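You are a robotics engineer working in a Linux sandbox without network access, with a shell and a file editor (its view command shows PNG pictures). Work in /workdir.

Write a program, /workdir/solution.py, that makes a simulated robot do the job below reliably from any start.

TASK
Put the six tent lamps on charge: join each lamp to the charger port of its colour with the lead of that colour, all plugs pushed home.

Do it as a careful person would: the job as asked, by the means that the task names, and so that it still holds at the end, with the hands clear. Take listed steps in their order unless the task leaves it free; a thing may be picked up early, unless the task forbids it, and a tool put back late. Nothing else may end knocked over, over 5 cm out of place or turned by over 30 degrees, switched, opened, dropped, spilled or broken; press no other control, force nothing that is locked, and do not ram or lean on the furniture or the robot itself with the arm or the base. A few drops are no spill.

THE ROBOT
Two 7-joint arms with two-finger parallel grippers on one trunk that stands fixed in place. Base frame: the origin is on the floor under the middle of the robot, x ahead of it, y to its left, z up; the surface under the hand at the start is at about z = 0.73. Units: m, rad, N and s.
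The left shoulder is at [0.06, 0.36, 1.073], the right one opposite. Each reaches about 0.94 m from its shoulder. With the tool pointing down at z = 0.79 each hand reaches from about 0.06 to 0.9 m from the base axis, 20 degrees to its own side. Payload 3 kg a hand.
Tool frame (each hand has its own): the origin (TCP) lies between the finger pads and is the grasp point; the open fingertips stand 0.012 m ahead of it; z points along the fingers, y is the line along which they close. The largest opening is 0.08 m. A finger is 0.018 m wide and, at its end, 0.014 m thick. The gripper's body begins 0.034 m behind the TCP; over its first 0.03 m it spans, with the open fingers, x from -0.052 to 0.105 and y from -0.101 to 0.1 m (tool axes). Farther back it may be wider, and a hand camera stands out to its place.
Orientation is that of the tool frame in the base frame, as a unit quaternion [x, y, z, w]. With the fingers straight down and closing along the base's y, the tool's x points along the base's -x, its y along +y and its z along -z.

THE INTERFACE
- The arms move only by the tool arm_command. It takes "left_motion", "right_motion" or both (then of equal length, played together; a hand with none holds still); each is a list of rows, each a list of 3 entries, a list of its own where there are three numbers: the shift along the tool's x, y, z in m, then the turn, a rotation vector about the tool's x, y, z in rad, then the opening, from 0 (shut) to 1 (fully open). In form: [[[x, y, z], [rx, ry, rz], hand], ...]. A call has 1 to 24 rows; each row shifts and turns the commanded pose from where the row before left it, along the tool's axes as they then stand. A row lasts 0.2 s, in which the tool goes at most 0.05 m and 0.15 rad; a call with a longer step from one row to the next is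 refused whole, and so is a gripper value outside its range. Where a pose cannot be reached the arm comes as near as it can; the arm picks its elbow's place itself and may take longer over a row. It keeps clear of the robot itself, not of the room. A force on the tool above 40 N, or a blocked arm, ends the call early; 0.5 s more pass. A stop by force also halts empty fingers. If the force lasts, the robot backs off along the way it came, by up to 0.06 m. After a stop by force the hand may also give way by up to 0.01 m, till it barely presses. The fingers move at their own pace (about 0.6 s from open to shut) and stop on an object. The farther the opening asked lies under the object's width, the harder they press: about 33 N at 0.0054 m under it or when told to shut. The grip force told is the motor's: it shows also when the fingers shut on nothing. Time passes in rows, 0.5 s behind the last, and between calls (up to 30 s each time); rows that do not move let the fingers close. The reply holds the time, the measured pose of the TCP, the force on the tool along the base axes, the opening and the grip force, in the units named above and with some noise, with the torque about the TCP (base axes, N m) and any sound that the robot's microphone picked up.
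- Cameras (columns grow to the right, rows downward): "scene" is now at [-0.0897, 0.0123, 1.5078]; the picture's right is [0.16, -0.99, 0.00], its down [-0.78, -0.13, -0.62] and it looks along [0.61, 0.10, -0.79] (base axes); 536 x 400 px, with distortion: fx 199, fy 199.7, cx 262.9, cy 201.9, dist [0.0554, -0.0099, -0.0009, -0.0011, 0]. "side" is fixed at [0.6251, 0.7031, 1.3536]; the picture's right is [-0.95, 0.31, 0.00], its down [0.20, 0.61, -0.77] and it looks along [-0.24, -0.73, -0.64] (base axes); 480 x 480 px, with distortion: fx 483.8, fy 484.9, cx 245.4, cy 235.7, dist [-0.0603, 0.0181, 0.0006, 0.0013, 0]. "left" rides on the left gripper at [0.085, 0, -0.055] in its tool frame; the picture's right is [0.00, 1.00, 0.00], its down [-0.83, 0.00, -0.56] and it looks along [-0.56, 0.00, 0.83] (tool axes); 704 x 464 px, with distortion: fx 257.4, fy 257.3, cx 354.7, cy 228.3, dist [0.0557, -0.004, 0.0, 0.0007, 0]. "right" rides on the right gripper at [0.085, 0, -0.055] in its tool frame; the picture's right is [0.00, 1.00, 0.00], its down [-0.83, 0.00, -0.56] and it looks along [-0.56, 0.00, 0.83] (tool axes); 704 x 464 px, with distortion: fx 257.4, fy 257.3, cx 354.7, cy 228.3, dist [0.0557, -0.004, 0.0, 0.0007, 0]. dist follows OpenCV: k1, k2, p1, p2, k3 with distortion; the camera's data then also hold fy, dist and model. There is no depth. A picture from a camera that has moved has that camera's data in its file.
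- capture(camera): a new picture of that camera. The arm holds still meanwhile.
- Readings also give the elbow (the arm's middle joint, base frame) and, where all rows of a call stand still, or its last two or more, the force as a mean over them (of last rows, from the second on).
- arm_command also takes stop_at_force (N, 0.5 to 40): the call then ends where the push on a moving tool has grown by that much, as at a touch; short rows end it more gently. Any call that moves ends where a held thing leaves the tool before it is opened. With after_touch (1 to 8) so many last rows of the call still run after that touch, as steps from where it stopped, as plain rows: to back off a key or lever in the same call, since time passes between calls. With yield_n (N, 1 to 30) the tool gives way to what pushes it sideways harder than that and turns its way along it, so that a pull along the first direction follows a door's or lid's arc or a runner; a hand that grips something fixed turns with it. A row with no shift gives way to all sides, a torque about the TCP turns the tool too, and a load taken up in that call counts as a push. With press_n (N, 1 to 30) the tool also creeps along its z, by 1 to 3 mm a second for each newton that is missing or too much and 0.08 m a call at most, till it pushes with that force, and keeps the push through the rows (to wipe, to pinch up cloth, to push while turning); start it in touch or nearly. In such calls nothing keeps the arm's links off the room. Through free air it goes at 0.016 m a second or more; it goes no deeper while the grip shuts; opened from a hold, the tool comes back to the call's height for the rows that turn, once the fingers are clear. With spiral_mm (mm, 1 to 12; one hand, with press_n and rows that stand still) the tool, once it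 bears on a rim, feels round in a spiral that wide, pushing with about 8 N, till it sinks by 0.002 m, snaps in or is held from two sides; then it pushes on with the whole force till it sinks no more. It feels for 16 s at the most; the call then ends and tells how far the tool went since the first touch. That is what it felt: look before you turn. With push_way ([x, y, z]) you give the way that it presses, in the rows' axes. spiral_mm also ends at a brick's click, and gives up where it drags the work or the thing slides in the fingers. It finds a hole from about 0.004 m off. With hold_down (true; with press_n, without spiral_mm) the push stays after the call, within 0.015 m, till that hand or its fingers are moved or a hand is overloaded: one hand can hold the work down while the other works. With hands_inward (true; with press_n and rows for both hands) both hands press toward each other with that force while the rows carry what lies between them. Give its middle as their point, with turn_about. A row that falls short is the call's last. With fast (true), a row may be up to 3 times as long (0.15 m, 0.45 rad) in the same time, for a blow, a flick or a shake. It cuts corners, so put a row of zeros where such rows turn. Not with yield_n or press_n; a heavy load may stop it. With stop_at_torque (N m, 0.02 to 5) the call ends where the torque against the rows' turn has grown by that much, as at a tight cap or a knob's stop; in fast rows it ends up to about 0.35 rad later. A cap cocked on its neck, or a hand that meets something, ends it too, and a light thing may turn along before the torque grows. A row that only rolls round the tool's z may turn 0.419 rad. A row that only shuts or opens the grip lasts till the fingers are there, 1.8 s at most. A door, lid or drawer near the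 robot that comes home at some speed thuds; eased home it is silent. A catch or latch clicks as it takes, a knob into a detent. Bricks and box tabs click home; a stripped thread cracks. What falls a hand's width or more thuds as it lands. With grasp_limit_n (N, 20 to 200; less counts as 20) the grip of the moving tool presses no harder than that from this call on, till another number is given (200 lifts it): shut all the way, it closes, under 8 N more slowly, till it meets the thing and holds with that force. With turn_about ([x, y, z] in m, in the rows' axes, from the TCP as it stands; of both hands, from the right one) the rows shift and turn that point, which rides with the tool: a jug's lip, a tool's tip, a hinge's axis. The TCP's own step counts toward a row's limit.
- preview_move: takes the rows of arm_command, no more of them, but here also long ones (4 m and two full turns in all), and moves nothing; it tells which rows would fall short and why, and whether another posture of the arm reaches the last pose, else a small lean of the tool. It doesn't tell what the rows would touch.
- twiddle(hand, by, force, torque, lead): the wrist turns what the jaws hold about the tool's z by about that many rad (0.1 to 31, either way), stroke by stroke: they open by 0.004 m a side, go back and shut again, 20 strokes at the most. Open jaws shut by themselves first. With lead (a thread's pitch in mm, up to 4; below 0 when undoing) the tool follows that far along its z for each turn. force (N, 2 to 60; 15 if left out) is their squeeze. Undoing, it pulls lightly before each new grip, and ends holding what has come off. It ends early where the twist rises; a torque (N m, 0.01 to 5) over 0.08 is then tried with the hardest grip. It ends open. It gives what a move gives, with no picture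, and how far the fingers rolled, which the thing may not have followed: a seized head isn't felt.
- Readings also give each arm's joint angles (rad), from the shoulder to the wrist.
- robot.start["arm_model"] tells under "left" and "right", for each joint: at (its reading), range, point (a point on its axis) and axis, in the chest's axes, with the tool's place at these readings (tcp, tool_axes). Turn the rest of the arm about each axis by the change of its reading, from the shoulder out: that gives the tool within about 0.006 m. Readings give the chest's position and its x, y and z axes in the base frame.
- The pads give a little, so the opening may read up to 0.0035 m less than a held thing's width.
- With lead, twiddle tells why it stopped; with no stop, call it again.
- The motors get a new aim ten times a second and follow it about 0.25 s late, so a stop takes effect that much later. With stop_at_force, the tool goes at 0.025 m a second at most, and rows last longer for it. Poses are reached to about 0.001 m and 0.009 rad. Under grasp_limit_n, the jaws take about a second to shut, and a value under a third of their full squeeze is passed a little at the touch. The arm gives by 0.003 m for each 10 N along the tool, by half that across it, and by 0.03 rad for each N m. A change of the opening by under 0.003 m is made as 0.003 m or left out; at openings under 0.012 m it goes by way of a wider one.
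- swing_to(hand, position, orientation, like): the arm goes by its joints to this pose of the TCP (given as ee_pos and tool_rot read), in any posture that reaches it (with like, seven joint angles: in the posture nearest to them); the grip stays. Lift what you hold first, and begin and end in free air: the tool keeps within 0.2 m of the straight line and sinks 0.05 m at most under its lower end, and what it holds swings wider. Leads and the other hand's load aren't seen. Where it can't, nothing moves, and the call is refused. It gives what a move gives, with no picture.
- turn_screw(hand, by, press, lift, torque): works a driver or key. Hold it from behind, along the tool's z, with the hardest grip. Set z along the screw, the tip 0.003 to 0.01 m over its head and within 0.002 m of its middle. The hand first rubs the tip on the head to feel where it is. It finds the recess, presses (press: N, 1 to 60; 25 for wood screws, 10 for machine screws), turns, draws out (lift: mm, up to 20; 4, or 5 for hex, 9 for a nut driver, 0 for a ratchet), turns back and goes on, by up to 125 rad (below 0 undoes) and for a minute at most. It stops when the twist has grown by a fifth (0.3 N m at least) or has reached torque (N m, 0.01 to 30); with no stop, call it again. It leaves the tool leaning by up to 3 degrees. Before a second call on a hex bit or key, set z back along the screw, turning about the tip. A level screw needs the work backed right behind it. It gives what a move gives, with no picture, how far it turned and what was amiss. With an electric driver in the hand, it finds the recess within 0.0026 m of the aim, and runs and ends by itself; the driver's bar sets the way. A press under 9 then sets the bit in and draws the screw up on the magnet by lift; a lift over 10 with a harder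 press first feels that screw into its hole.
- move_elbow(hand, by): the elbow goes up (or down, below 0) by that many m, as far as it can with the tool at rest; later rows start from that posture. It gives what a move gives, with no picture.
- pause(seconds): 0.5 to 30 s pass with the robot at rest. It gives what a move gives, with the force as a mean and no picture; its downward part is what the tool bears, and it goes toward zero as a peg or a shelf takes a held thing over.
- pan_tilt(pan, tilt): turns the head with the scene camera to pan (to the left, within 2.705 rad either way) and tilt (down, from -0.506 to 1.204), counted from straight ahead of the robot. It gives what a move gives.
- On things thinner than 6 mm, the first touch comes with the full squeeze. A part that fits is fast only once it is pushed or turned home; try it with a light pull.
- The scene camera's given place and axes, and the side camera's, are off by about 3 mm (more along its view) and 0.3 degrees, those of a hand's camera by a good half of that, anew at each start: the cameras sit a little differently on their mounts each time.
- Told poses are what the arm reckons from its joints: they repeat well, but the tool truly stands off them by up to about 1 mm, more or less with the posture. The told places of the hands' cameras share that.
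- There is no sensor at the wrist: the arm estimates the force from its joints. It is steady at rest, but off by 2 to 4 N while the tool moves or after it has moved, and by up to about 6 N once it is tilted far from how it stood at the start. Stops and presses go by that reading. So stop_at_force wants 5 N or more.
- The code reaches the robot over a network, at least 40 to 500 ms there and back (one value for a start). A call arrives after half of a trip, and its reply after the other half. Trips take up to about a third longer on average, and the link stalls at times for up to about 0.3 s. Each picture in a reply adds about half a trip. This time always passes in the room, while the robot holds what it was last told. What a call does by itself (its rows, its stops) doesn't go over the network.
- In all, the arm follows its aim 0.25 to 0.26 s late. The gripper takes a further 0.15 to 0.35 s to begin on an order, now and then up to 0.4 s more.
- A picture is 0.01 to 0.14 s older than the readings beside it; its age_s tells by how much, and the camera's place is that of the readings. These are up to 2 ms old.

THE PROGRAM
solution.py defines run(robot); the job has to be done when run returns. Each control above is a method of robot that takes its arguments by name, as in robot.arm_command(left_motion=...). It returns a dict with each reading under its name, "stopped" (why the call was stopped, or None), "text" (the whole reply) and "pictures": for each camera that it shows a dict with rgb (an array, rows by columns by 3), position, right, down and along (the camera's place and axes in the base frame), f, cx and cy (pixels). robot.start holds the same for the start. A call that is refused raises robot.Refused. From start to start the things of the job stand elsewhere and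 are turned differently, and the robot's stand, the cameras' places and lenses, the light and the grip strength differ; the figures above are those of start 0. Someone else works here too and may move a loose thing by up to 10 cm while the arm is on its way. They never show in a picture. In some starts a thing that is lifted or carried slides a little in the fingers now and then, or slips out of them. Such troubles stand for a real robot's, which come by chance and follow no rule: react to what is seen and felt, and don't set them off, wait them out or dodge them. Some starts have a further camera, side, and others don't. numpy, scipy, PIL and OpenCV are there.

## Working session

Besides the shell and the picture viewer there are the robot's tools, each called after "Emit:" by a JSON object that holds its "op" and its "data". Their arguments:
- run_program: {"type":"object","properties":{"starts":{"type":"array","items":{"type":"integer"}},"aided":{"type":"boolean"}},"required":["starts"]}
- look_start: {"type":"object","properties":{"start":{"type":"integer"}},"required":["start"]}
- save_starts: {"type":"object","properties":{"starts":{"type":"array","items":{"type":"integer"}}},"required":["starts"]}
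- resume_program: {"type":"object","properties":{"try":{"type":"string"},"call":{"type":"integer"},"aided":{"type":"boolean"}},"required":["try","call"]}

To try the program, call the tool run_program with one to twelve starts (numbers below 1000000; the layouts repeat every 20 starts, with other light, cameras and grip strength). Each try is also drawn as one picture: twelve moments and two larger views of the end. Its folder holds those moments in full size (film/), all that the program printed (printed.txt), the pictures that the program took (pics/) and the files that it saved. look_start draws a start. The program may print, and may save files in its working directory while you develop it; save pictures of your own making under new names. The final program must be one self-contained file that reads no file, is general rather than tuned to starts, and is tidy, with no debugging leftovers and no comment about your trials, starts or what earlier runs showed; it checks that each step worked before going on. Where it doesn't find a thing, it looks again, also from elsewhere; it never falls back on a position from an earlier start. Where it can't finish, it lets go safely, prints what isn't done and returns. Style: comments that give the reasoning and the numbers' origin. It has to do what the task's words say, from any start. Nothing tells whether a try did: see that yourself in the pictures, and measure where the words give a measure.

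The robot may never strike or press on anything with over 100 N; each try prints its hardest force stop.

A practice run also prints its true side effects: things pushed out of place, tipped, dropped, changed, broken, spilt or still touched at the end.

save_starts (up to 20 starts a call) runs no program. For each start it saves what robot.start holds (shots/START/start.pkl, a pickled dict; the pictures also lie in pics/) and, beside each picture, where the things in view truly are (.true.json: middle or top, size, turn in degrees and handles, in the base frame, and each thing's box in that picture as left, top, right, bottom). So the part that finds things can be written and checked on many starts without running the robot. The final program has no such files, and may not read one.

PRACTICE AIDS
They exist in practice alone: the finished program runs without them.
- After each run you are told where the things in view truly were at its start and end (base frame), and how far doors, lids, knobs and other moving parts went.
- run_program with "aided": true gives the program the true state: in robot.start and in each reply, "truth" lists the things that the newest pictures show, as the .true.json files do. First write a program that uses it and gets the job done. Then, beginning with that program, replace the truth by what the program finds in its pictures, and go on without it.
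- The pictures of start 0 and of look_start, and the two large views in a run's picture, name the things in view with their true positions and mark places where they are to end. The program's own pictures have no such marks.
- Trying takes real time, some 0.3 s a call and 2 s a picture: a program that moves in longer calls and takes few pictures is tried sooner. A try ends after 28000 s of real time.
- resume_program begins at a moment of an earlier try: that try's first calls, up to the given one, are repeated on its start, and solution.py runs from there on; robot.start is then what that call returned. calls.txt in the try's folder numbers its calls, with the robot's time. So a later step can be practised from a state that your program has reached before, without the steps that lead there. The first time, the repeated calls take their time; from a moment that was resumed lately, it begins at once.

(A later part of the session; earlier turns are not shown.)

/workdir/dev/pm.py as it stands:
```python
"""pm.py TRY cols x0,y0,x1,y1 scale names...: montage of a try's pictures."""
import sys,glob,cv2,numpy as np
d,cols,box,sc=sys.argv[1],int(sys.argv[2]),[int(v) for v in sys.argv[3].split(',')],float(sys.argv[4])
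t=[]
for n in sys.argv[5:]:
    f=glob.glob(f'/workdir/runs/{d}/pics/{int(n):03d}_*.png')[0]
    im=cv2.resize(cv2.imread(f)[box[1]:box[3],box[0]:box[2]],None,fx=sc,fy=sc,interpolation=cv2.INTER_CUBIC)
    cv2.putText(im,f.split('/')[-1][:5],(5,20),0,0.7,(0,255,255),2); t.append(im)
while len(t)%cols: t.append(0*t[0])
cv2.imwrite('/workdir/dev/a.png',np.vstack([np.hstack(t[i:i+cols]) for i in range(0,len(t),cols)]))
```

Emit:
{"op": "run_program", "data": {"starts": [410,412,413,414,415,416,417,418,419,425,422,420]}}

```text
start 410: the program ran to its end; ended at 995 s after 494 calls; force stops 0; side effects: none; picture: runs/047_start410/film.png
truly, at the start (base frame, m): red lead middle [0.496, -0.142, 0.733]; red plug middle [0.479, -0.009, 0.736], turned -111.0 degrees; red plug middle [0.513, -0.009, 0.736], turned -64.0 degrees; yellow lead middle [0.3, 0.304, 0.732]; yellow plug middle [0.336, 0.176, 0.736], turned 103.0 degrees; yellow plug middle [0.366, 0.187, 0.736], turned -76.0 degrees; green lead middle [0.354, -0.161, 0.733]; green plug middle [0.333, -0.028, 0.736], turned 83.0 degrees; green plug middle [0.367, -0.027, 0.736], turned 111.0 degrees; blue lead middle [0.496, 0.242, 0.733]; blue plug middle [0.479, 0.109, 0.736], turned -93.0 degrees; blue plug middle [0.513, 0.109, 0.736], turned -80.0 degrees; orange lead middle [0.435, -0.099, 0.733]; orange plug middle [0.414, 0.034, 0.736], turned 99.0 degrees; orange plug middle [0.448, 0.035, 0.736], turned 137.0 degrees; white lead middle [0.348, 0.226, 0.734]
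truly, at the end (base frame, m): red lead middle [0.624, 0.246, 0.838]; red plug middle [0.578, 0.112, 0.814], turned 0.0 degrees; red plug middle [0.58, 0.362, 0.838], turned 180.0 degrees; yellow lead middle [0.613, 0.197, 0.845]; yellow plug middle [0.58, 0.289, 0.838], turned -90.0 degrees; yellow plug middle [0.574, 0.04, 0.814], turned -179.0 degrees; green lead middle [0.633, 0.175, 0.816]; green plug middle [0.581, 0.148, 0.814], turned 0.0 degrees; green plug middle [0.58, 0.217, 0.838], turned 180.0 degrees; blue lead middle [0.631, -0.04, 0.851]; blue plug middle [0.576, 0.076, 0.814], turned -180.0 degrees; blue plug middle [0.58, -0.118, 0.838], turned 0.0 degrees; orange lead middle [0.64, -0.103, 0.812]; orange plug middle [0.569, -0.032, 0.814], turned 1.0 degrees; orange plug middle [0.58, -0.19, 0.838], turned 180.0 degrees; white lead middle [0.615, -0.139, 0.834]
yellow lead: the port was not felt
All six lamps are on charge.

start 412: the program ran to its end; ended at 887 s after 485 calls; force stops 0; side effects: none; picture: runs/047_start412/film.png
truly, at the start (base frame, m): red lead middle [0.497, -0.262, 0.733]; red plug middle [0.473, -0.13, 0.736], turned 122.0 degrees; red plug middle [0.507, -0.128, 0.736], turned 59.0 degrees; yellow lead middle [0.32, 0.203, 0.732]; yellow plug middle [0.341, 0.071, 0.736], turned 174.0 degrees; yellow plug middle [0.373, 0.08, 0.736], turned -176.0 degrees; green lead middle [0.353, -0.258, 0.733]; green plug middle [0.353, -0.123, 0.736], turned 74.0 degrees; green plug middle [0.387, -0.128, 0.736], turned 22.0 degrees; blue lead middle [0.509, 0.195, 0.733]; blue plug middle [0.487, 0.063, 0.736], turned 102.0 degrees; blue plug middle [0.521, 0.062, 0.736], turned 68.0 degrees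; orange lead middle [0.416, -0.178, 0.733]; orange plug middle [0.384, -0.048, 0.736], turned -172.0 degrees; orange plug middle [0.417, -0.058, 0.736], turned -7.0 degrees; white lead middle [0.433, 0.17, 0.733]
truly, at the end (base frame, m): red lead middle [0.622, 0.195, 0.838]; red plug middle [0.58, 0.054, 0.814], turned 0.0 degrees; red plug middle [0.58, 0.312, 0.838], turned -180.0 degrees; yellow lead middle [0.621, 0.124, 0.835]; yellow plug middle [0.58, -0.018, 0.814], turned -180.0 degrees; yellow plug middle [0.58, 0.24, 0.838], turned 1.0 degrees; green lead middle [0.638, 0.148, 0.809]; green plug middle [0.58, 0.168, 0.838], turned 180.0 degrees; green plug middle [0.58, 0.09, 0.814], turned 0.0 degrees; blue lead middle [0.618, -0.105, 0.83]; blue plug middle [0.58, 0.018, 0.814], turned 179.0 degrees; blue plug middle [0.58, -0.168, 0.838], turned 0.0 degrees; orange lead middle [0.568, -0.142, 0.808]; orange plug middle [0.58, -0.09, 0.814], turned 0.0 degrees; orange plug middle [0.579, -0.24, 0.838], turned -180.0 degrees; white lead middle [0.616, -0.199, 0.825]
orange lead: the plug is not where it was
orange lead: the plug is not where it was
orange lead: the plug is not where it was
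All six lamps are on charge.

start 413: the program ran to its end; ended at 958 s after 484 calls; force stops 0; side effects: none; picture: runs/047_start413/film.png
truly, at the start (base frame, m): red lead middle [0.534, -0.111, 0.733]; red plug middle [0.528, 0.023, 0.736], turned 114.0 degrees; red plug middle [0.562, 0.02, 0.736], turned 51.0 degrees; yellow lead middle [0.475, 0.315, 0.735]; yellow plug middle [0.396, 0.207, 0.736], turned 144.0 degrees; yellow plug middle [0.426, 0.19, 0.737], turned -120.0 degrees; green lead middle [0.394, -0.035, 0.733]; green plug middle [0.391, 0.1, 0.736], turned 75.0 degrees; green plug middle [0.425, 0.096, 0.736], turned 103.0 degrees; blue lead middle [0.541, 0.29, 0.733]; blue plug middle [0.53, 0.157, 0.736], turned -47.0 degrees; blue plug middle [0.564, 0.157, 0.736], turned 90.0 degrees; orange lead middle [0.476, -0.099, 0.733]; orange plug middle [0.45, 0.033, 0.736], turned 101.0 degrees; orange plug middle [0.484, 0.035, 0.736], turned 139.0 degrees; white lead middle [0.479, 0.292, 0.734]
truly, at the end (base frame, m): red lead middle [0.665, 0.303, 0.842]; red plug middle [0.63, 0.154, 0.814], turned 0.0 degrees; red plug middle [0.629, 0.412, 0.838], turned 91.0 degrees; yellow lead middle [0.673, 0.22, 0.835]; yellow plug middle [0.63, 0.082, 0.814], turned -179.0 degrees; yellow plug middle [0.629, 0.339, 0.838], turned 0.0 degrees; green lead middle [0.69, 0.233, 0.815]; green plug middle [0.63, 0.19, 0.814], turned 0.0 degrees; green plug middle [0.629, 0.267, 0.838], turned 179.0 degrees; blue lead middle [0.643, 0.068, 0.849]; blue plug middle [0.631, 0.118, 0.814], turned -179.0 degrees; blue plug middle [0.63, -0.067, 0.838], turned 0.0 degrees; orange lead middle [0.699, -0.062, 0.814];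 orange plug middle [0.63, 0.01, 0.814], turned 1.0 degrees; orange plug middle [0.63, -0.141, 0.838], turned -180.0 degrees; white lead middle [0.673, -0.094, 0.829]
green lead: something is under the fingers
white lead: the plug sits wrongly in the fingers
white lead: the plug sits wrongly in the fingers
All six lamps are on charge.

start 414: the program ran to its end; ended at 873 s after 432 calls; force stops 0; side effects: none; picture: runs/047_start414/film.png
truly, at the start (base frame, m): red lead middle [0.557, -0.07, 0.733]; red plug middle [0.531, 0.061, 0.736], turned 122.0 degrees; red plug middle [0.565, 0.063, 0.736], turned 60.0 degrees; yellow lead middle [0.37, 0.271, 0.732]; yellow plug middle [0.379, 0.137, 0.736], turned 145.0 degrees; yellow plug middle [0.412, 0.144, 0.736], turned 173.0 degrees; green lead middle [0.396, -0.072, 0.733]; green plug middle [0.378, 0.061, 0.736], turned 82.0 degrees; green plug middle [0.412, 0.061, 0.736], turned 110.0 degrees; blue lead middle [0.548, 0.357, 0.733]; blue plug middle [0.531, 0.223, 0.736], turned 106.0 degrees; blue plug middle [0.565, 0.223, 0.736], turned 71.0 degrees; orange lead middle [0.473, -0.075, 0.733]; orange plug middle [0.458, 0.059, 0.736], turned 96.0 degrees; orange plug middle [0.492, 0.058, 0.736], turned 134.0 degrees; white lead middle [0.507, 0.284, 0.733]
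truly, at the end (base frame, m): red lead middle [0.674, 0.294, 0.841]; red plug middle [0.63, 0.154, 0.814], turned 0.0 degrees; red plug middle [0.631, 0.412, 0.838], turned 180.0 degrees; yellow lead middle [0.682, 0.221, 0.841]; yellow plug middle [0.631, 0.082, 0.814], turned -179.0 degrees; yellow plug middle [0.63, 0.34, 0.838], turned 0.0 degrees; green lead middle [0.697, 0.227, 0.809]; green plug middle [0.63, 0.19, 0.814], turned 0.0 degrees; green plug middle [0.629, 0.268, 0.838], turned -90.0 degrees; blue lead middle [0.634, 0.066, 0.843]; blue plug middle [0.63, 0.118, 0.814], turned -179.0 degrees; blue plug middle [0.63, -0.068, 0.838], turned 0.0 degrees; orange lead middle [0.693, -0.061, 0.811]; orange plug middle [0.63, -0.14, 0.838], turned 91.0 degrees; orange plug middle [0.63, 0.01, 0.814], turned 0.0 degrees; white lead middle [0.663, -0.102, 0.832]
All six lamps are on charge.

start 415: the program ran to its end; ended at 1009 s after 489 calls; force stops 0; side effects: none; picture: runs/047_start415/film.png
truly, at the start (base frame, m): red lead middle [0.517, -0.168, 0.733]; red plug middle [0.485, -0.043, 0.736], turned 158.0 degrees; red plug middle [0.517, -0.032, 0.736], turned 84.0 degrees; yellow lead middle [0.331, 0.209, 0.733]; yellow plug middle [0.342, 0.075, 0.736], turned 119.0 degrees; yellow plug middle [0.375, 0.083, 0.736], turned 150.0 degrees; green lead middle [0.372, -0.305, 0.733]; green plug middle [0.363, -0.171, 0.736], turned 78.0 degrees; green plug middle [0.397, -0.173, 0.736], turned 106.0 degrees; blue lead middle [0.488, 0.181, 0.733]; blue plug middle [0.478, 0.047, 0.736], turned 108.0 degrees; blue plug middle [0.512, 0.049, 0.736], turned 74.0 degrees; orange lead middle [0.447, -0.153,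 0.733]; orange plug middle [0.397, -0.028, 0.736], turned 112.0 degrees; orange plug middle [0.429, -0.02, 0.736], turned 150.0 degrees; white lead middle [0.417, 0.181, 0.733]
truly, at the end (base frame, m): red lead middle [0.622, 0.208, 0.832]; red plug middle [0.58, 0.054, 0.814], turned 0.0 degrees; red plug middle [0.58, 0.312, 0.838], turned 180.0 degrees; yellow lead middle [0.62, 0.128, 0.836]; yellow plug middle [0.58, -0.018, 0.814], turned 180.0 degrees; yellow plug middle [0.581, 0.24, 0.838], turned 0.0 degrees; green lead middle [0.637, 0.14, 0.809]; green plug middle [0.58, 0.168, 0.838], turned 180.0 degrees; green plug middle [0.58, 0.09, 0.814], turned 1.0 degrees; blue lead middle [0.632, -0.099, 0.851]; blue plug middle [0.58, 0.018, 0.814], turned 179.0 degrees; blue plug middle [0.581, -0.168, 0.838], turned 0.0 degrees; orange lead middle [0.621, -0.183, 0.806]; orange plug middle [0.58, -0.09, 0.814], turned 0.0 degrees; orange plug middle [0.581, -0.239, 0.838], turned 180.0 degrees; white lead middle [0.588, -0.199, 0.829]
orange lead: something is under the fingers
orange lead: something is under the fingers
white lead: the plug is not where it was
white lead: something is under the fingers
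white lead: something is under the fingers
All six lamps are on charge.

start 416: the program ran to its end; ended at 771 s after 416 calls; force stops 1, the hardest at 40 N; side effects: none; picture: runs/047_start416/film.png
truly, at the start (base frame, m): red lead middle [0.605, -0.196, 0.733]; red plug middle [0.591, -0.065, 0.736], turned 119.0 degrees; red plug middle [0.625, -0.062, 0.736], turned 78.0 degrees; yellow lead middle [0.473, 0.09, 0.733]; yellow plug middle [0.429, -0.037, 0.736], turned 79.0 degrees; yellow plug middle [0.462, -0.044, 0.736], turned 126.0 degrees; green lead middle [0.485, -0.24, 0.733]; green plug middle [0.432, -0.116, 0.736], turned 96.0 degrees; green plug middle [0.465, -0.107, 0.736], turned 125.0 degrees; blue lead middle [0.592, 0.165, 0.733]; blue plug middle [0.586, 0.03, 0.736], turned 109.0 degrees; blue plug middle [0.62, 0.033, 0.736], turned 75.0 degrees; orange lead middle [0.539, -0.318, 0.734]; orange plug middle [0.514, -0.205, 0.736], turned -61.0 degrees; orange plug middle [0.543, -0.188, 0.736], turned 65.0 degrees; white lead middle [0.538, 0.135, 0.733]
truly, at the end (base frame, m): red lead middle [0.674, 0.156, 0.854]; red plug middle [0.688, -0.005, 0.814], turned 0.0 degrees; red plug middle [0.68, 0.262, 0.838], turned 179.0 degrees; yellow lead middle [0.753, 0.054, 0.843]; yellow plug middle [0.688, -0.077, 0.814], turned -180.0 degrees; yellow plug middle [0.68, 0.191, 0.838], turned 0.0 degrees; green lead middle [0.743, 0.091, 0.817]; green plug middle [0.689, 0.031, 0.814], turned 1.0 degrees; green plug middle [0.68, 0.118, 0.838], turned -180.0 degrees; blue lead middle [0.738, -0.152, 0.852]; blue plug middle [0.688, -0.041, 0.814], turned 179.0 degrees; blue plug middle [0.679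, -0.218, 0.838], turned 0.0 degrees; orange lead middle [0.736, -0.192, 0.86]; orange plug middle [0.687, -0.15, 0.816], turned 2.0 degrees; orange plug middle [0.679, -0.289, 0.838], turned 180.0 degrees; white lead middle [0.733, -0.228, 0.824]
All six lamps are on charge.

start 417: the program ran to its end; ended at 868 s after 430 calls; force stops 0; side effects: none; picture: runs/047_start417/film.png
truly, at the start (base frame, m): red lead middle [0.527, -0.004, 0.734]; red plug middle [0.533, 0.132, 0.736], turned -101.0 degrees; red plug middle [0.564, 0.121, 0.736], turned -171.0 degrees; yellow lead middle [0.427, 0.364, 0.733]; yellow plug middle [0.396, 0.234, 0.736], turned -63.0 degrees; yellow plug middle [0.429, 0.229, 0.736], turned 88.0 degrees; green lead middle [0.437, -0.096, 0.733]; green plug middle [0.384, 0.027, 0.736], turned 98.0 degrees; green plug middle [0.416, 0.037, 0.736], turned 125.0 degrees; blue lead middle [0.567, 0.343, 0.733]; blue plug middle [0.536, 0.218, 0.736], turned 37.0 degrees; blue plug middle [0.568, 0.206, 0.736], turned 78.0 degrees; orange lead middle [0.504, -0.002, 0.733]; orange plug middle [0.445, 0.122, 0.736], turned 58.0 degrees; orange plug middle [0.474, 0.123, 0.736], turned 109.0 degrees; white lead middle [0.481, 0.342, 0.733]
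truly, at the end (base frame, m): red lead middle [0.671, 0.357, 0.845]; red plug middle [0.631, 0.204, 0.814], turned 1.0 degrees; red plug middle [0.63, 0.462, 0.838], turned 91.0 degrees; yellow lead middle [0.694, 0.254, 0.828]; yellow plug middle [0.631, 0.132, 0.814], turned 180.0 degrees; yellow plug middle [0.63, 0.389, 0.838], turned 0.0 degrees; green lead middle [0.691, 0.3, 0.815]; green plug middle [0.63, 0.24, 0.814], turned 1.0 degrees; green plug middle [0.631, 0.318, 0.838], turned -180.0 degrees; blue lead middle [0.649, 0.032, 0.832]; blue plug middle [0.63, 0.168, 0.814], turned 180.0 degrees; blue plug middle [0.63, -0.018, 0.838], turned 0.0 degrees; orange lead middle [0.68, -0.023, 0.811]; orange plug middle [0.63, 0.06, 0.814], turned 0.0 degrees; orange plug middle [0.631, -0.09, 0.838], turned -90.0 degrees; white lead middle [0.675, -0.024, 0.821]
blue lead: the rake was held up
All six lamps are on charge.

start 418: the program ran to its end; ended at 707 s after 376 calls; force stops 0; side effects: none; picture: runs/047_start418/film.png
truly, at the start (base frame, m): red lead middle [0.539, -0.136, 0.733]; red plug middle [0.534, 0.0, 0.736], turned 138.0 degrees; red plug middle [0.565, -0.008, 0.736], turned -160.0 degrees; yellow lead middle [0.39, 0.35, 0.733]; yellow plug middle [0.408, 0.217, 0.736], turned 106.0 degrees; yellow plug middle [0.44, 0.226, 0.736], turned 152.0 degrees; green lead middle [0.479, -0.151, 0.734]; green plug middle [0.402, -0.041, 0.737], turned -64.0 degrees; green plug middle [0.432, -0.025, 0.736], turned -45.0 degrees; blue lead middle [0.526, 0.277, 0.733]; blue plug middle [0.532, 0.142, 0.736], turned 114.0 degrees; blue plug middle [0.565, 0.148, 0.736], turned 80.0 degrees; orange lead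 middle [0.461, -0.052, 0.733]; orange plug middle [0.468, 0.082, 0.736], turned -18.0 degrees; orange plug middle [0.501, 0.076, 0.736], turned -5.0 degrees; white lead middle [0.471, 0.283, 0.733]
truly, at the end (base frame, m): red lead middle [0.68, 0.237, 0.789]; red plug middle [0.546, 0.243, 0.742], turned 165.0 degrees; red plug middle [0.576, 0.234, 0.744], turned 174.0 degrees; yellow lead middle [0.693, 0.212, 0.826]; yellow plug middle [0.63, 0.082, 0.814], turned -179.0 degrees; yellow plug middle [0.63, 0.34, 0.838], turned -1.0 degrees; green lead middle [0.662, 0.234, 0.828]; green plug middle [0.63, 0.268, 0.838], turned 180.0 degrees; green plug middle [0.63, 0.19, 0.814], turned 90.0 degrees; blue lead middle [0.686, 0.007, 0.849]; blue plug middle [0.63, 0.118, 0.814], turned 179.0 degrees; blue plug middle [0.63, -0.067, 0.838], turned 1.0 degrees; orange lead middle [0.688, -0.06, 0.83]; orange plug middle [0.63, 0.01, 0.814], turned 0.0 degrees; orange plug middle [0.63, -0.14, 0.838], turned 91.0 degrees; white lead middle [0.667, -0.101, 0.825]
Not done: no plug in the red port.
Not done: no plug in the red lamp.

start 419: the program ran to its end; ended at 998 s after 445 calls; force stops 0; side effects: none; picture: runs/047_start419/film.png
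truly, at the start (base frame, m): red lead middle [0.561, -0.09, 0.733]; red plug middle [0.543, 0.043, 0.736], turned -115.0 degrees; red plug middle [0.577, 0.044, 0.736], turned 91.0 degrees; yellow lead middle [0.454, 0.302, 0.733]; yellow plug middle [0.397, 0.187, 0.736], turned 163.0 degrees; yellow plug middle [0.427, 0.166, 0.736], turned 159.0 degrees; green lead middle [0.479, -0.178, 0.734]; green plug middle [0.396, -0.072, 0.736], turned -56.0 degrees; green plug middle [0.424, -0.057, 0.737], turned -61.0 degrees; blue lead middle [0.528, 0.29, 0.733]; blue plug middle [0.528, 0.156, 0.736], turned 6.0 degrees; blue plug middle [0.563, 0.16, 0.736], turned 42.0 degrees; orange lead middle [0.451, -0.083, 0.733]; orange plug middle [0.463, 0.049, 0.736], turned -114.0 degrees; orange plug middle [0.496, 0.044, 0.736], turned 77.0 degrees; white lead middle [0.487, 0.294, 0.736]
truly, at the end (base frame, m): red lead middle [0.666, 0.306, 0.836]; red plug middle [0.63, 0.154, 0.814], turned 0.0 degrees; red plug middle [0.63, 0.412, 0.838], turned 90.0 degrees; yellow lead middle [0.662, 0.25, 0.833]; yellow plug middle [0.63, 0.34, 0.838], turned 177.0 degrees; yellow plug middle [0.63, 0.082, 0.814], turned -180.0 degrees; green lead middle [0.687, 0.233, 0.815]; green plug middle [0.63, 0.19, 0.814], turned 1.0 degrees; green plug middle [0.629, 0.268, 0.838], turned -179.0 degrees; blue lead middle [0.679, 0.001, 0.85]; blue plug middle [0.63, 0.118, 0.814], turned 179.0 degrees; blue plug middle [0.629, -0.067, 0.838], turned -1.0 degrees; orange lead middle [0.698, -0.063, 0.813]; orange plug middle [0.63, 0.01, 0.814], turned 0.0 degrees; orange plug middle [0.63, -0.14, 0.838], turned 180.0 degrees; white lead middle [0.69, -0.084, 0.822]
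yellow lead: the port was not felt
All six lamps are on charge.

start 425: the program ran to its end; ended at 967 s after 447 calls; force stops 0; side effects: none; picture: runs/047_start425/film.png
truly, at the start (base frame, m): red lead middle [0.543, -0.24, 0.733]; red plug middle [0.528, -0.107, 0.736], turned 118.0 degrees; red plug middle [0.562, -0.108, 0.736], turned 55.0 degrees; yellow lead middle [0.45, 0.16, 0.735]; yellow plug middle [0.394, 0.066, 0.736], turned -167.0 degrees; yellow plug middle [0.415, 0.015, 0.736], turned -48.0 degrees; green lead middle [0.367, -0.269, 0.732]; green plug middle [0.38, -0.135, 0.736], turned 4.0 degrees; green plug middle [0.413, -0.143, 0.736], turned -13.0 degrees; blue lead middle [0.536, 0.147, 0.733]; blue plug middle [0.528, 0.013, 0.736], turned -69.0 degrees; blue plug middle [0.562, 0.014, 0.736], turned 92.0 degrees; orange lead middle [0.467, -0.204, 0.733]; orange plug middle [0.433, -0.074, 0.736], turned 104.0 degrees; orange plug middle [0.467, -0.07, 0.736], turned 142.0 degrees; white lead middle [0.474, 0.143, 0.734]
truly, at the end (base frame, m): red lead middle [0.676, 0.144, 0.84]; red plug middle [0.628, 0.009, 0.814], turned 0.0 degrees; red plug middle [0.63, 0.262, 0.838], turned -180.0 degrees; yellow lead middle [0.69, 0.052, 0.831]; yellow plug middle [0.626, -0.064, 0.814], turned 180.0 degrees; yellow plug middle [0.63, 0.19, 0.838], turned 0.0 degrees; green lead middle [0.689, 0.094, 0.809]; green plug middle [0.631, 0.118, 0.838], turned -180.0 degrees; green plug middle [0.629, 0.044, 0.814], turned 0.0 degrees; blue lead middle [0.678, -0.146, 0.85]; blue plug middle [0.627, -0.028, 0.814], turned -180.0 degrees; blue plug middle [0.63, -0.218, 0.838], turned -1.0 degrees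; orange lead middle [0.686, -0.215, 0.805]; orange plug middle [0.624, -0.136, 0.814], turned 1.0 degrees; orange plug middle [0.629, -0.29, 0.838], turned -180.0 degrees; white lead middle [0.624, -0.213, 0.831]
white lead: the port was not felt
All six lamps are on charge.

start 422: the program ran to its end; ended at 901 s after 463 calls; force stops 0; side effects: none; picture: runs/047_start422/film.png
truly, at the start (base frame, m): red lead middle [0.708, -0.139, 0.733]; red plug middle [0.681, -0.008, 0.736], turned 123.0 degrees; red plug middle [0.715, -0.005, 0.736], turned 60.0 degrees; yellow lead middle [0.57, 0.23, 0.733]; yellow plug middle [0.55, 0.098, 0.736], turned -124.0 degrees; yellow plug middle [0.584, 0.097, 0.736], turned 91.0 degrees; green lead middle [0.578, -0.18, 0.734]; green plug middle [0.532, -0.053, 0.736], turned 101.0 degrees; green plug middle [0.564, -0.048, 0.736], turned 76.0 degrees; blue lead middle [0.696, 0.242, 0.733]; blue plug middle [0.679, 0.109, 0.736], turned -93.0 degrees; blue plug middle [0.713, 0.109, 0.736], turned -80.0 degrees; orange lead middle [0.558, -0.198, 0.733]; orange plug middle [0.622, -0.081, 0.737], turned -119.0 degrees; orange plug middle [0.65, -0.1, 0.736], turned 27.0 degrees; white lead middle [0.586, 0.292, 0.734]
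truly, at the end (base frame, m): red lead middle [0.822, 0.236, 0.852]; red plug middle [0.775, 0.096, 0.814], turned 0.0 degrees; red plug middle [0.78, 0.362, 0.838], turned 179.0 degrees; yellow lead middle [0.839, 0.154, 0.826]; yellow plug middle [0.776, 0.024, 0.814], turned -180.0 degrees; yellow plug middle [0.78, 0.29, 0.838], turned 1.0 degrees; green lead middle [0.853, 0.17, 0.817]; green plug middle [0.775, 0.132, 0.814], turned 0.0 degrees; green plug middle [0.781, 0.218, 0.838], turned -90.0 degrees; blue lead middle [0.833, -0.049, 0.85]; blue plug middle [0.776, 0.06, 0.814], turned 180.0 degrees; blue plug middle [0.78, -0.118, 0.838], turned 1.0 degrees; orange lead middle [0.844, -0.107, 0.825]; orange plug middle [0.778, -0.048, 0.814], turned 0.0 degrees; orange plug middle [0.78, -0.19, 0.838], turned -179.0 degrees; white lead middle [0.813, -0.162, 0.823]
All six lamps are on charge.

start 420: the program ran to its end; ended at 849 s after 422 calls; force stops 0; side effects: none; picture: runs/047_start420/film.png
truly, at the start (base frame, m): red lead middle [0.539, -0.05, 0.733]; red plug middle [0.534, 0.084, 0.736], turned 53.0 degrees; red plug middle [0.568, 0.082, 0.736], turned 122.0 degrees; yellow lead middle [0.377, 0.317, 0.733]; yellow plug middle [0.39, 0.184, 0.736], turned 154.0 degrees; yellow plug middle [0.423, 0.191, 0.736], turned 155.0 degrees; green lead middle [0.388, -0.038, 0.733]; green plug middle [0.385, 0.096, 0.736], turned 76.0 degrees; green plug middle [0.418, 0.093, 0.736], turned 104.0 degrees; blue lead middle [0.559, 0.311, 0.733]; blue plug middle [0.544, 0.179, 0.736], turned 22.0 degrees; blue plug middle [0.572, 0.178, 0.736], turned 9.0 degrees; orange lead middle [0.501, -0.172, 0.733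]; orange plug middle [0.474, -0.04, 0.736], turned 105.0 degrees; orange plug middle [0.508, -0.038, 0.737], turned -84.0 degrees; white lead middle [0.508, 0.312, 0.733]
truly, at the end (base frame, m): red lead middle [0.677, 0.294, 0.84]; red plug middle [0.634, 0.148, 0.814], turned 0.0 degrees; red plug middle [0.63, 0.411, 0.838], turned -179.0 degrees; yellow lead middle [0.689, 0.201, 0.831]; yellow plug middle [0.63, 0.34, 0.838], turned 0.0 degrees; yellow plug middle [0.632, 0.076, 0.814], turned -180.0 degrees; green lead middle [0.69, 0.233, 0.814]; green plug middle [0.635, 0.184, 0.814], turned 1.0 degrees; green plug middle [0.63, 0.268, 0.838], turned 180.0 degrees; blue lead middle [0.688, 0.004, 0.852]; blue plug middle [0.633, 0.112, 0.814], turned -180.0 degrees; blue plug middle [0.631, -0.068, 0.838], turned 0.0 degrees; orange lead middle [0.692, -0.06, 0.812]; orange plug middle [0.629, 0.004, 0.814], turned 0.0 degrees; orange plug middle [0.63, -0.14, 0.838], turned 179.0 degrees; white lead middle [0.676, -0.098, 0.84]
All six lamps are on charge.
```

View /workdir/runs/047_start418/film.png

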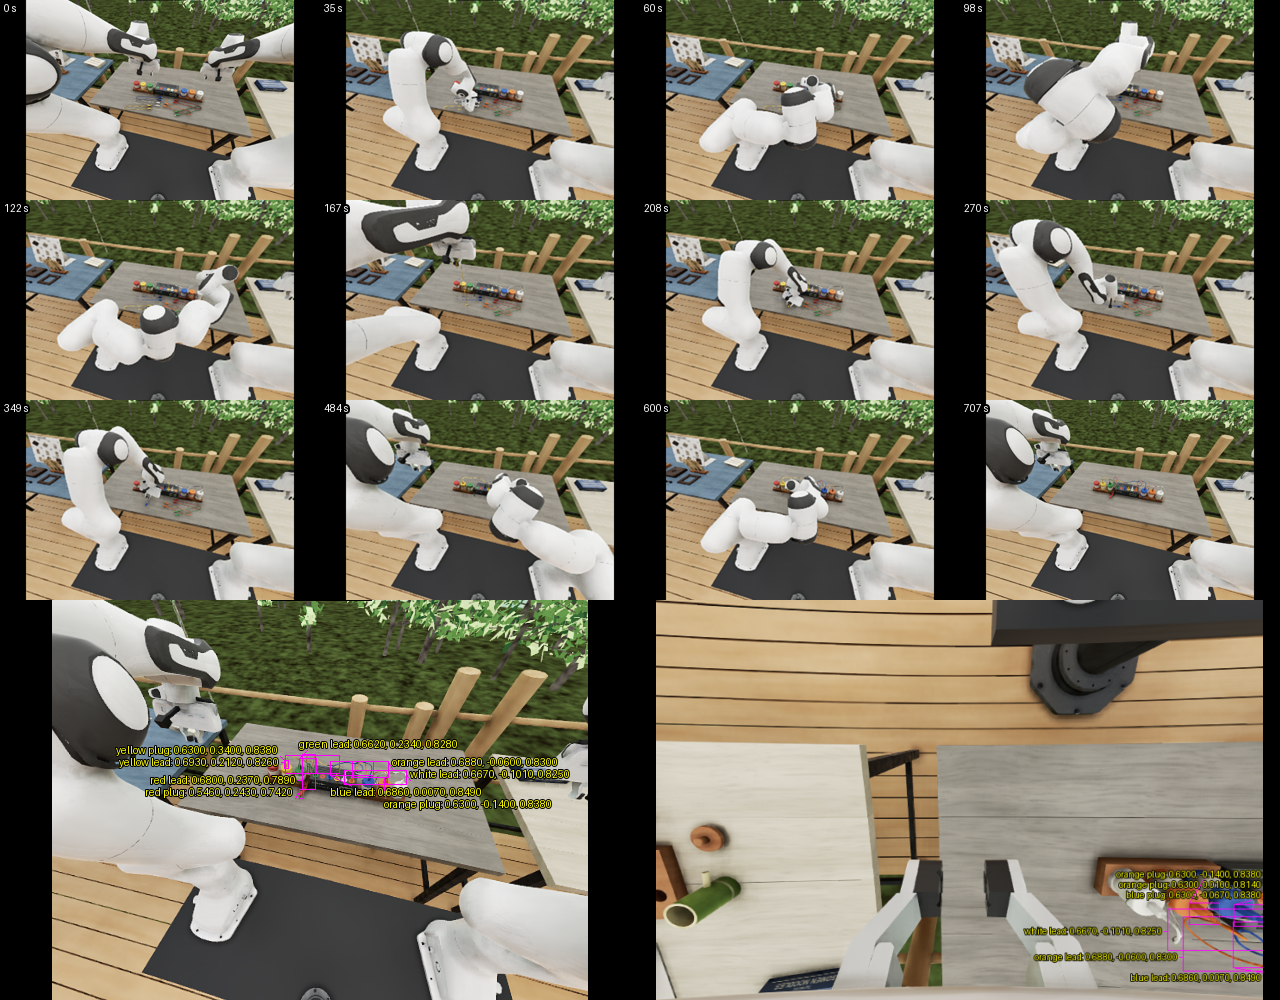

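```bash
cd /workdir; cat src/h_planner.py; ls runs/047_start418/pics/*.png | sed 's/.*\///; s/.png//' | tr '\n' ' '
```

```text
# ----------------------------------------------------------------------------------------------------------- choosing

# All steps are rated on one scale. Taking a free plug costs about 1. A step that only prepares another one costs 1.5
# more, and what is likely to fail (a cable under a finger, a repeat of a failure) about 3 more. What may disturb other
# leads or put one over the table's edge costs 4 to 6 more. The marks on that scale:
EASY = 2.5          # up to here, no preparing step could be cheaper
POOR = 9            # from here on, look from elsewhere before making the step
STUCK = 11          # from here on, leave a half-joined lead and begin another one
HOPELESS = 16       # from here on, don't try


def cheapest(options):
    return min(options, key=lambda option: option.cost, default=None)


def least_cost(options):
    return min((option.cost for option in options), default=np.inf)


class Planner:
    """Rates the steps that could be made on a map of the table. An option names its step, its hand, the hole that it
    serves (key) and the place where it begins (at)."""

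    def __init__(self, rig, scene):
        self.rig, self.scene = rig, scene
        self.tried = []                                       # options not to repeat on a lead that has not moved
        self.spots = {colour: [] for colour in COLOURS}       # where each lead's free plug has been laid

    def strain(self, hand, pose):
        """A cost for poses near the ends of the arm's reach, or with the wrist turned far outward."""
        stretch = self.rig.stretch(hand, pose)
        if not FOLDED + 0.005 < stretch < REACH:
            return np.inf
        return (ramp(stretch, 0.55, REACH) + ramp(-stretch, -0.3, -FOLDED)
                + 1.5 * ramp(SIDE[hand] * pose[3], 100 * DEG, 140 * DEG))

    def hole_strain(self, hand, key):
        return self.strain(hand, upright(USUAL_HOLD, self.scene.holes[key] - PIN * UP))

    def taking(self, point, yaw, key):
        """The least strain with which a hand could take a plug from here to its hole."""
        return min(self.strain(hand, plug_grasp(hand, point, yaw, LEANS[1])) + self.hole_strain(hand, key)
                   for hand in SIDE)

    def history(self, hand, key, point):
        """A cost for trying this lead again within a finger's width of the same place; half for the other hand."""
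        return sum(3 if hand == earlier.hand else 1.5 for earlier in self.tried
                   if earlier.key[1] == key[1] and np.linalg.norm((earlier.at - point)[:2]) < 0.015)

    def plug_options(self, table, plugs, key):
        """Ways to take a plug: straight down on it, or along the table from in front of its pin, which pushes a
        neighbouring plug back out of the way."""
        leads, others, blocks = table.leads(), table.leads(without=key[1]), self.scene.blocks()
        lumps = table.lumps(leads)
        cables = leads * (cv2.dilate(lumps, np.ones((5, 5), np.uint8)) < 0.3)
        for plug, run_up in itertools.product(plugs, (0, RUN_UP)):
            # The open fingers stand 10 to 24 mm to each side. A cable is in the way only under their tips, a plug
            # under their slanting sides too, and anything that lies on the plug would be gripped with it.
            landing = plug.point + run_up * heading(plug.yaw)
            clutter = (5 * table.share(leads, landing, plug.yaw, (-0.01, 0.006), (0.0115, 0.025))
                       + 8 * table.share(lumps, landing, plug.yaw, (-0.02, 0.013), (0.0115, 0.026))
                       + 10 * table.share(others, plug.point, plug.yaw, (-RELIEF, BODY - 0.002), (0, 0.006)))
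            if run_up:      # sliding fingers would sweep cables along, and could get another lead's plug between them
                clutter += (0.7 + 10 * table.share(cables, plug.point, plug.yaw, (-0.01, run_up), (0.008, 0.025))
                            + 15 * table.share(lumps * others, plug.point, plug.yaw, (-0.01, run_up), (0, 0.025)))
            partner = next((other.point for other in plugs if other is not plug), plug.point)
            for hand, lean in itertools.product(SIDE, LEANS):
                grasps = [plug_grasp(hand, point, plug.yaw, lean) for point in (plug.point, landing)]
                gap = min(room(grasp, blocks) for grasp in grasps)
                if gap > CLEARANCE:
                    cost = (max(self.strain(hand, grasp) for grasp in grasps) + self.hole_strain(hand, key)
                            + self.history(hand, key, landing) + clutter + 2 * (1 - plug.quality)
                            + LEANS[0] - lean + 0.5 * ramp(-gap, -0.025, 0))
                    yield Record(cost=cost, step='connect', hand=hand, key=key, at=landing, plug=plug, lean=lean,
                                 run_up=run_up, partner=partner)

    def rake_options(self, table, plugs, key):
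        """Ways to push a plug into the open, square to its cable and 16 to 41 mm behind its strain relief, where the
        cable is stiff enough to take the plug along."""
        plan, leads, blocks = table.plan, table.leads(), self.scene.blocks()
        others = ndimage.binary_dilation(table.others(key[1]), iterations=8).astype(np.float32)
        for plug, (point, yaw), side in itertools.product(plugs, table.cable_points(key[1]), (1, -1)):
            forward = heading(plug.yaw)
            behind, aside = (plug.point - point) @ forward, np.cross(forward, plug.point - point)[2]
            if not 0.04 < behind < 0.065 or abs(aside) > 0.3 * behind:
                continue
            way = plug.yaw + wrapped(2 * (yaw - plug.yaw)) / 2 + side * np.pi / 2
            start = point - RAKE_GAP * heading(way)
            clutter = 20 * table.share(leads, start - 0.005 * heading(way), way, (-0.006, 0.006), (0, 0.015))
            for far in (0.04, 0.06, 0.08, 0.1, 0.12):
                # The plug turns as on a radius of 0.3 m, and the lead's bend, 0.18 m behind it, follows by half. The
                # cable between them would shove along whatever lies in the strip that it sweeps.
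                end, turn = plug.point + far * heading(way), plug.yaw + side * far / 0.3
                stroke = np.linspace(0, (far + 0.015) * heading(way), 12)
                swept = plug.point + np.linspace(PIN_TIP * forward + stroke, -0.18 * forward + stroke / 2, 15)
                partners = [other.point - plug.point for other in plugs if other is not plug]
                shoved = plan.sample(others, swept).max() + any(
                    to @ heading(way) > 0 and np.linalg.norm(to) < far + 0.04 for to in partners)
                cost = (1.5 + clutter + 3 * far + min(self.taking(end, turn, key), POOR) + 4 * shoved
                        + 6 * ramp(-plan.at(table.inland, end), -0.08, -0.03))
                if cost > HOPELESS - 4:
                    continue
                cost += 4 * ramp(-room(plug_grasp('left', end, turn, LEANS[0]), blocks), -0.03, 0.01)
                for hand in SIDE:
                    pose = tips_at(hand, start, way + np.pi, AWAY)
                    if hand_gap(pose, blocks, 0) > CLEARANCE:
                        effort = self.strain(hand, pose) + self.history(hand, key, point) + 0.2 * abs(pose[3])
                        yield Record(cost=cost + effort, step='rake', hand=hand, key=key, at=point, way=way, far=far)

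    def cable_options(self, table, plugs, key):
        """Ways to lift a lead by its cable, which may run through the jaws up to 58 degrees askew. The plugs then
        land less surely than a raked one, so this costs 2 more than a rake. Only the 30 best are kept."""
        leads, blocks, rated = table.leads(), self.scene.blocks(), []
        for point, yaw in table.cable_points(key[1]):
            # The shorter of the two hanging ends is at least as long as the way to the nearest plug.
            shorter = min((np.linalg.norm(point - plug.point) - RELIEF for plug in plugs), default=0.02)
            if shorter < 0.01:
                continue
            second_strand = table.share(leads, point, yaw, (-0.005, 0.005), (0.005, 0.012))
            for askew in np.radians([0, 25, -25, 42, -42, 58, -58]):
                clutter = 8 * (second_strand + table.share(leads, point, yaw + askew, (-0.007, 0.007), (0.011, 0.029)))
                for hand, turn, pitch in itertools.product(SIDE, (0, np.pi), (-12 * DEG, AWAY)):
                    grasp = tips_at(hand, point - 0.0005 * UP, yaw + askew + turn, pitch)       # just on the table
                    cost = (3.5 + self.strain(hand, grasp) + self.history(hand, key, point) + clutter
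                            + 1.2 * askew ** 2 + 0.2 * abs(grasp[3]) + 0.5 * abs(pitch) + 0.5 * ramp(-shorter, -0.2, 0))
                    rated.append(Record(cost=cost, step='move_lead', hand=hand, key=key, at=point, grasp=grasp,
                                        length=CABLE_LENGTH - shorter))
        rated = sorted((option for option in rated if np.isfinite(option.cost)), key=lambda option: option.cost)
        gaps = ((hand_gap(option.grasp, blocks, CABLE_OPENING), option) for option in rated)
        for gap, option in itertools.islice((pair for pair in gaps if pair[0] > CLEARANCE), 30):
            option.cost += ramp(-gap, -0.02, 0)
            yield option

    def first_end_options(self, table, colour):
        """Ways to begin a lead. Its port comes first: the heavy charger holds the lead while the other end is fetched,
        where a lamp could be pulled over. A lead that lies under others would drag them along, so it waits.

        Where leads are woven, one has to come out from under. Its bend stays a hook, so the best plug is one from
        which more than half of the lead lies bare; moving it by the cable is the worst."""
        key, plugs, lie = ('port', colour), table.plugs(colour, 2), table.lie(colour)
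        options = list(self.plug_options(table, plugs, key))
        if lie.covered:
            for option in options:
                option.cost += 3 * ramp(-lie.bare_from(option.plug.point), -0.6, -0.4) + self.way_out(option, lie).cost
        if least_cost(options) > EASY:
            for option in itertools.chain(self.rake_options(table, plugs, key), self.cable_options(table, plugs, key)):
                option.cost += 2 * lie.touched + 4 * bool(lie.covered)
                options.append(option)
        laying = {hand: self.free_spot(table, colour, hand).cost for hand in {option.hand for option in options}}
        for option in options:
            option.cost += (1.5 + 0.5 * lie.covered) * bool(lie.covered) + laying[option.hand]
        return options

    def second_end_options(self, table, key):
        """Ways to finish a lead. Another one that lies across it would be carried onto the lamps. Laying it again is
        two extra steps, and grows dearer with each time that it has been laid."""
        plugs, covered = table.plugs(key[1], 1), bool(table.lie(key[1]).covered)
        options = list(self.plug_options(table, plugs, key))
        for option in options:
            option.cost += 6 * covered
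        if key[0] == 'lamp':
            port = self.scene.holes[mate(key)]
            for hand in SIDE:
                cost = (3 + 1.5 * len(self.spots[key[1]]) + self.hole_strain(hand, mate(key))
                        + self.history(hand, key, port))
                options.append(Record(cost=cost, step='lay_again', hand=hand, key=mate(key), at=port,
                                      partner=plugs[0].point if plugs else port))
        return options

    def next_step(self, table):
        """The cheapest step, or None. A lead with one end plugged in is finished first, as it lies on top."""
        holes, filled = self.scene.holes, self.scene.filled
        wanted = [key for key in HOLES if key not in filled and key in holes and mate(key) in holes]
        options = [option for key in wanted if mate(key) in filled for option in self.second_end_options(table, key)]
        if least_cost(options) > STUCK:
            options = [option for key in wanted if key[0] == 'port' and mate(key) not in filled
                       for option in self.first_end_options(table, key[1])]
        return cheapest(option for option in options if option.cost < HOPELESS)

    def way_out(self, option, lie):
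        """The place to which a covered lead is drawn before it is lifted: along the middle of the strip between the
        table's edge and the row, away from its other plug, and by its whole length if the hand can reach so far."""
        middle = self.scene.middle
        for far in np.linspace(0.42, 0, 8):
            point = np.array([np.clip(lie.centre[0], middle[0] - 0.19, middle[0] - 0.13),
                              option.partner[1] + np.copysign(far, lie.centre[1] - option.partner[1]), TABLE + 0.1])
            if abs(point[1] - middle[1]) < 0.55 and self.rig.stretch(option.hand, pose_at(point - HANG)) < REACH - 0.02:
                break
        return Record(cost=8 * (0.42 - far), point=point)

    def free_spot(self, table, colour, hand):
        """A place for this hand to lay a plug, from which either hand can take it to its lamp.

        About 0.2 m before the port leaves the leaning hand room beside the row. The spot lies well to one side: from
        straight in front, the cable would loop over the hand and hang across its own hole. The cable draws the plug
        about 25 mm toward the port. A side and a place that have been used for this lead count against it.

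        A lead that has been laid twice in vain may have a knot in it, so every second laying from then on allows for
        one. Such a lead has no slack to loop, and reaches far enough from the row only straight in front."""
        port, blocks, crowd, spots = self.scene.holes['port', colour], self.scene.blocks(), table.crowd(colour), []
        knot = KNOT * (len(self.spots[colour]) in (2, 4, 6))
        asides = (0.04,) if knot else (0.13, 0.155, 0.18)
        for ahead, aside, side in itertools.product((0.19, 0.205, 0.22), asides, (1, -1)):
            point, yaw = np.array([port[0] - ahead, port[1] + side * aside, LYING]), np.arctan2(side * aside, -ahead)
            lying = point - 0.025 * heading(yaw)
            used = sum(2 * (earlier.side == side) + (np.linalg.norm(point - earlier.point) < 0.04)
                       for earlier in self.spots[colour])
            cost = (min(self.taking(lying, yaw, ('lamp', colour)), 5)
                    + min(self.strain(hand, pose_at(point - HANG + 0.03 * UP)), 3)
                    + 1.5 * ramp(-room(plug_grasp(hand, lying, yaw, LEANS[1]), blocks), -0.04, 0)
                    + 2 * ramp(-table.plan.at(table.inland, point), -0.055, -0.015)
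                    + 10 * table.plan.at(crowd, lying) + 0.7 * used + 3 * abs(aside - 0.15))
            spots.append(Record(cost=cost, point=point, yaw=yaw, side=side, knot=knot))
        return cheapest(spots)

    def free_line(self, table, colour, hand, length):
        """The ends of a line for this hand to lay a whole lead along, its plugs toward the middle.

        The plugs land up to 45 mm to either side of it. At 0.175 m before the row that leaves room for the palm
        beside the row, and keeps the lead from sliding over the table's edge."""
        crowd, origin = table.crowd(colour), np.append(self.scene.middle[:2] - [0.175, 0], TABLE)

        def cost(points):       # other leads matter most at the end where the plugs land
            grasp = plug_grasp(hand, points[0], -SIDE[hand] * np.pi / 2, LEANS[0])
            busy = np.average(table.plan.sample(crowd, points), weights=range(len(points), 0, -1))
            return 10 * busy + min(self.strain(hand, grasp), 3)

        line = min((origin + SIDE[hand] * np.linspace([0, start, 0], [0, start + length, 0], 8)
                    for start in (0.08, 0.12, 0.04, 0.16, 0.0, 0.2, -0.04)), key=cost)
        return line[0], line[-1]
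000_left 000_right 000_scene 000_side 002_left 003_right 006_left 007_right 009_left 010_right 013_left 014_right 017_left 022_left 037_left 055_left 056_right 059_left 062_left 071_left 093_left 094_right 097_left 100_left 114_left 131_left 132_right 134_left 138_left 145_left 161_left 162_right 165_left 178_left 179_right 182_left 185_left 197_left 213_left 214_right 217_left 220_left 226_left 244_left 245_right 247_right 250_right 263_right 279_left 280_right 282_right 285_right 291_right 308_left 309_right 312_right 316_right 328_right 337_right 352_left 353_right 370_left 386_left 387_right 389_left 392_left 399_left 414_left 415_right 417_left 418_right 421_left 422_right 
```

```bash
cd /workdir; python3 dev/pm.py 047_start418 3 100,0,604,330 0.9 13 55 93 131 161 178 213 414 417
```

```text
(no output)
```

View /workdir/dev/a.png

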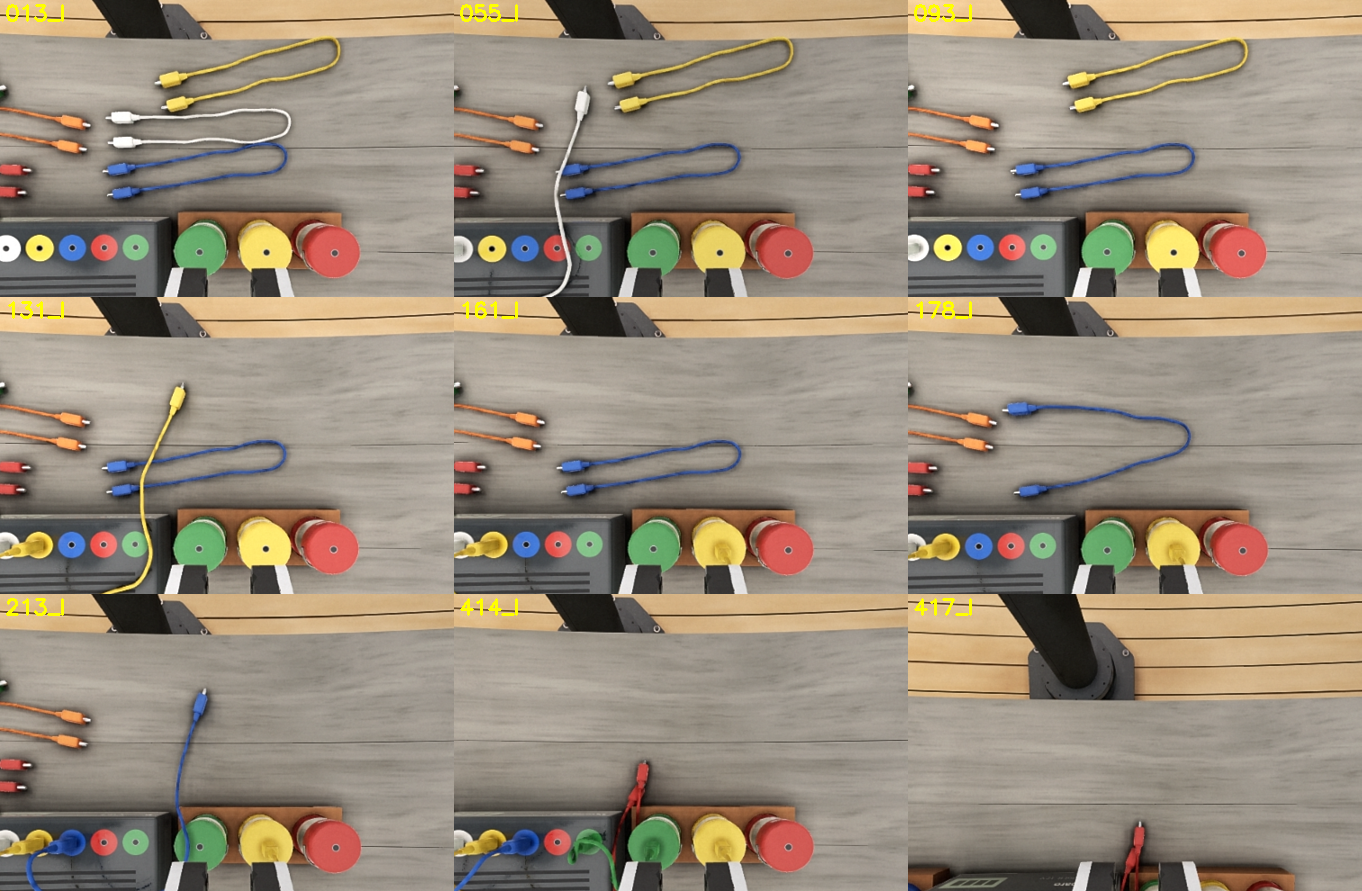

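```bash
cd /workdir; python3 dev/pm.py 047_start418 3 100,0,604,330 0.9 280 309 312 316 328 353 387 386 392 399 415 414
```

```text
(no output)
```

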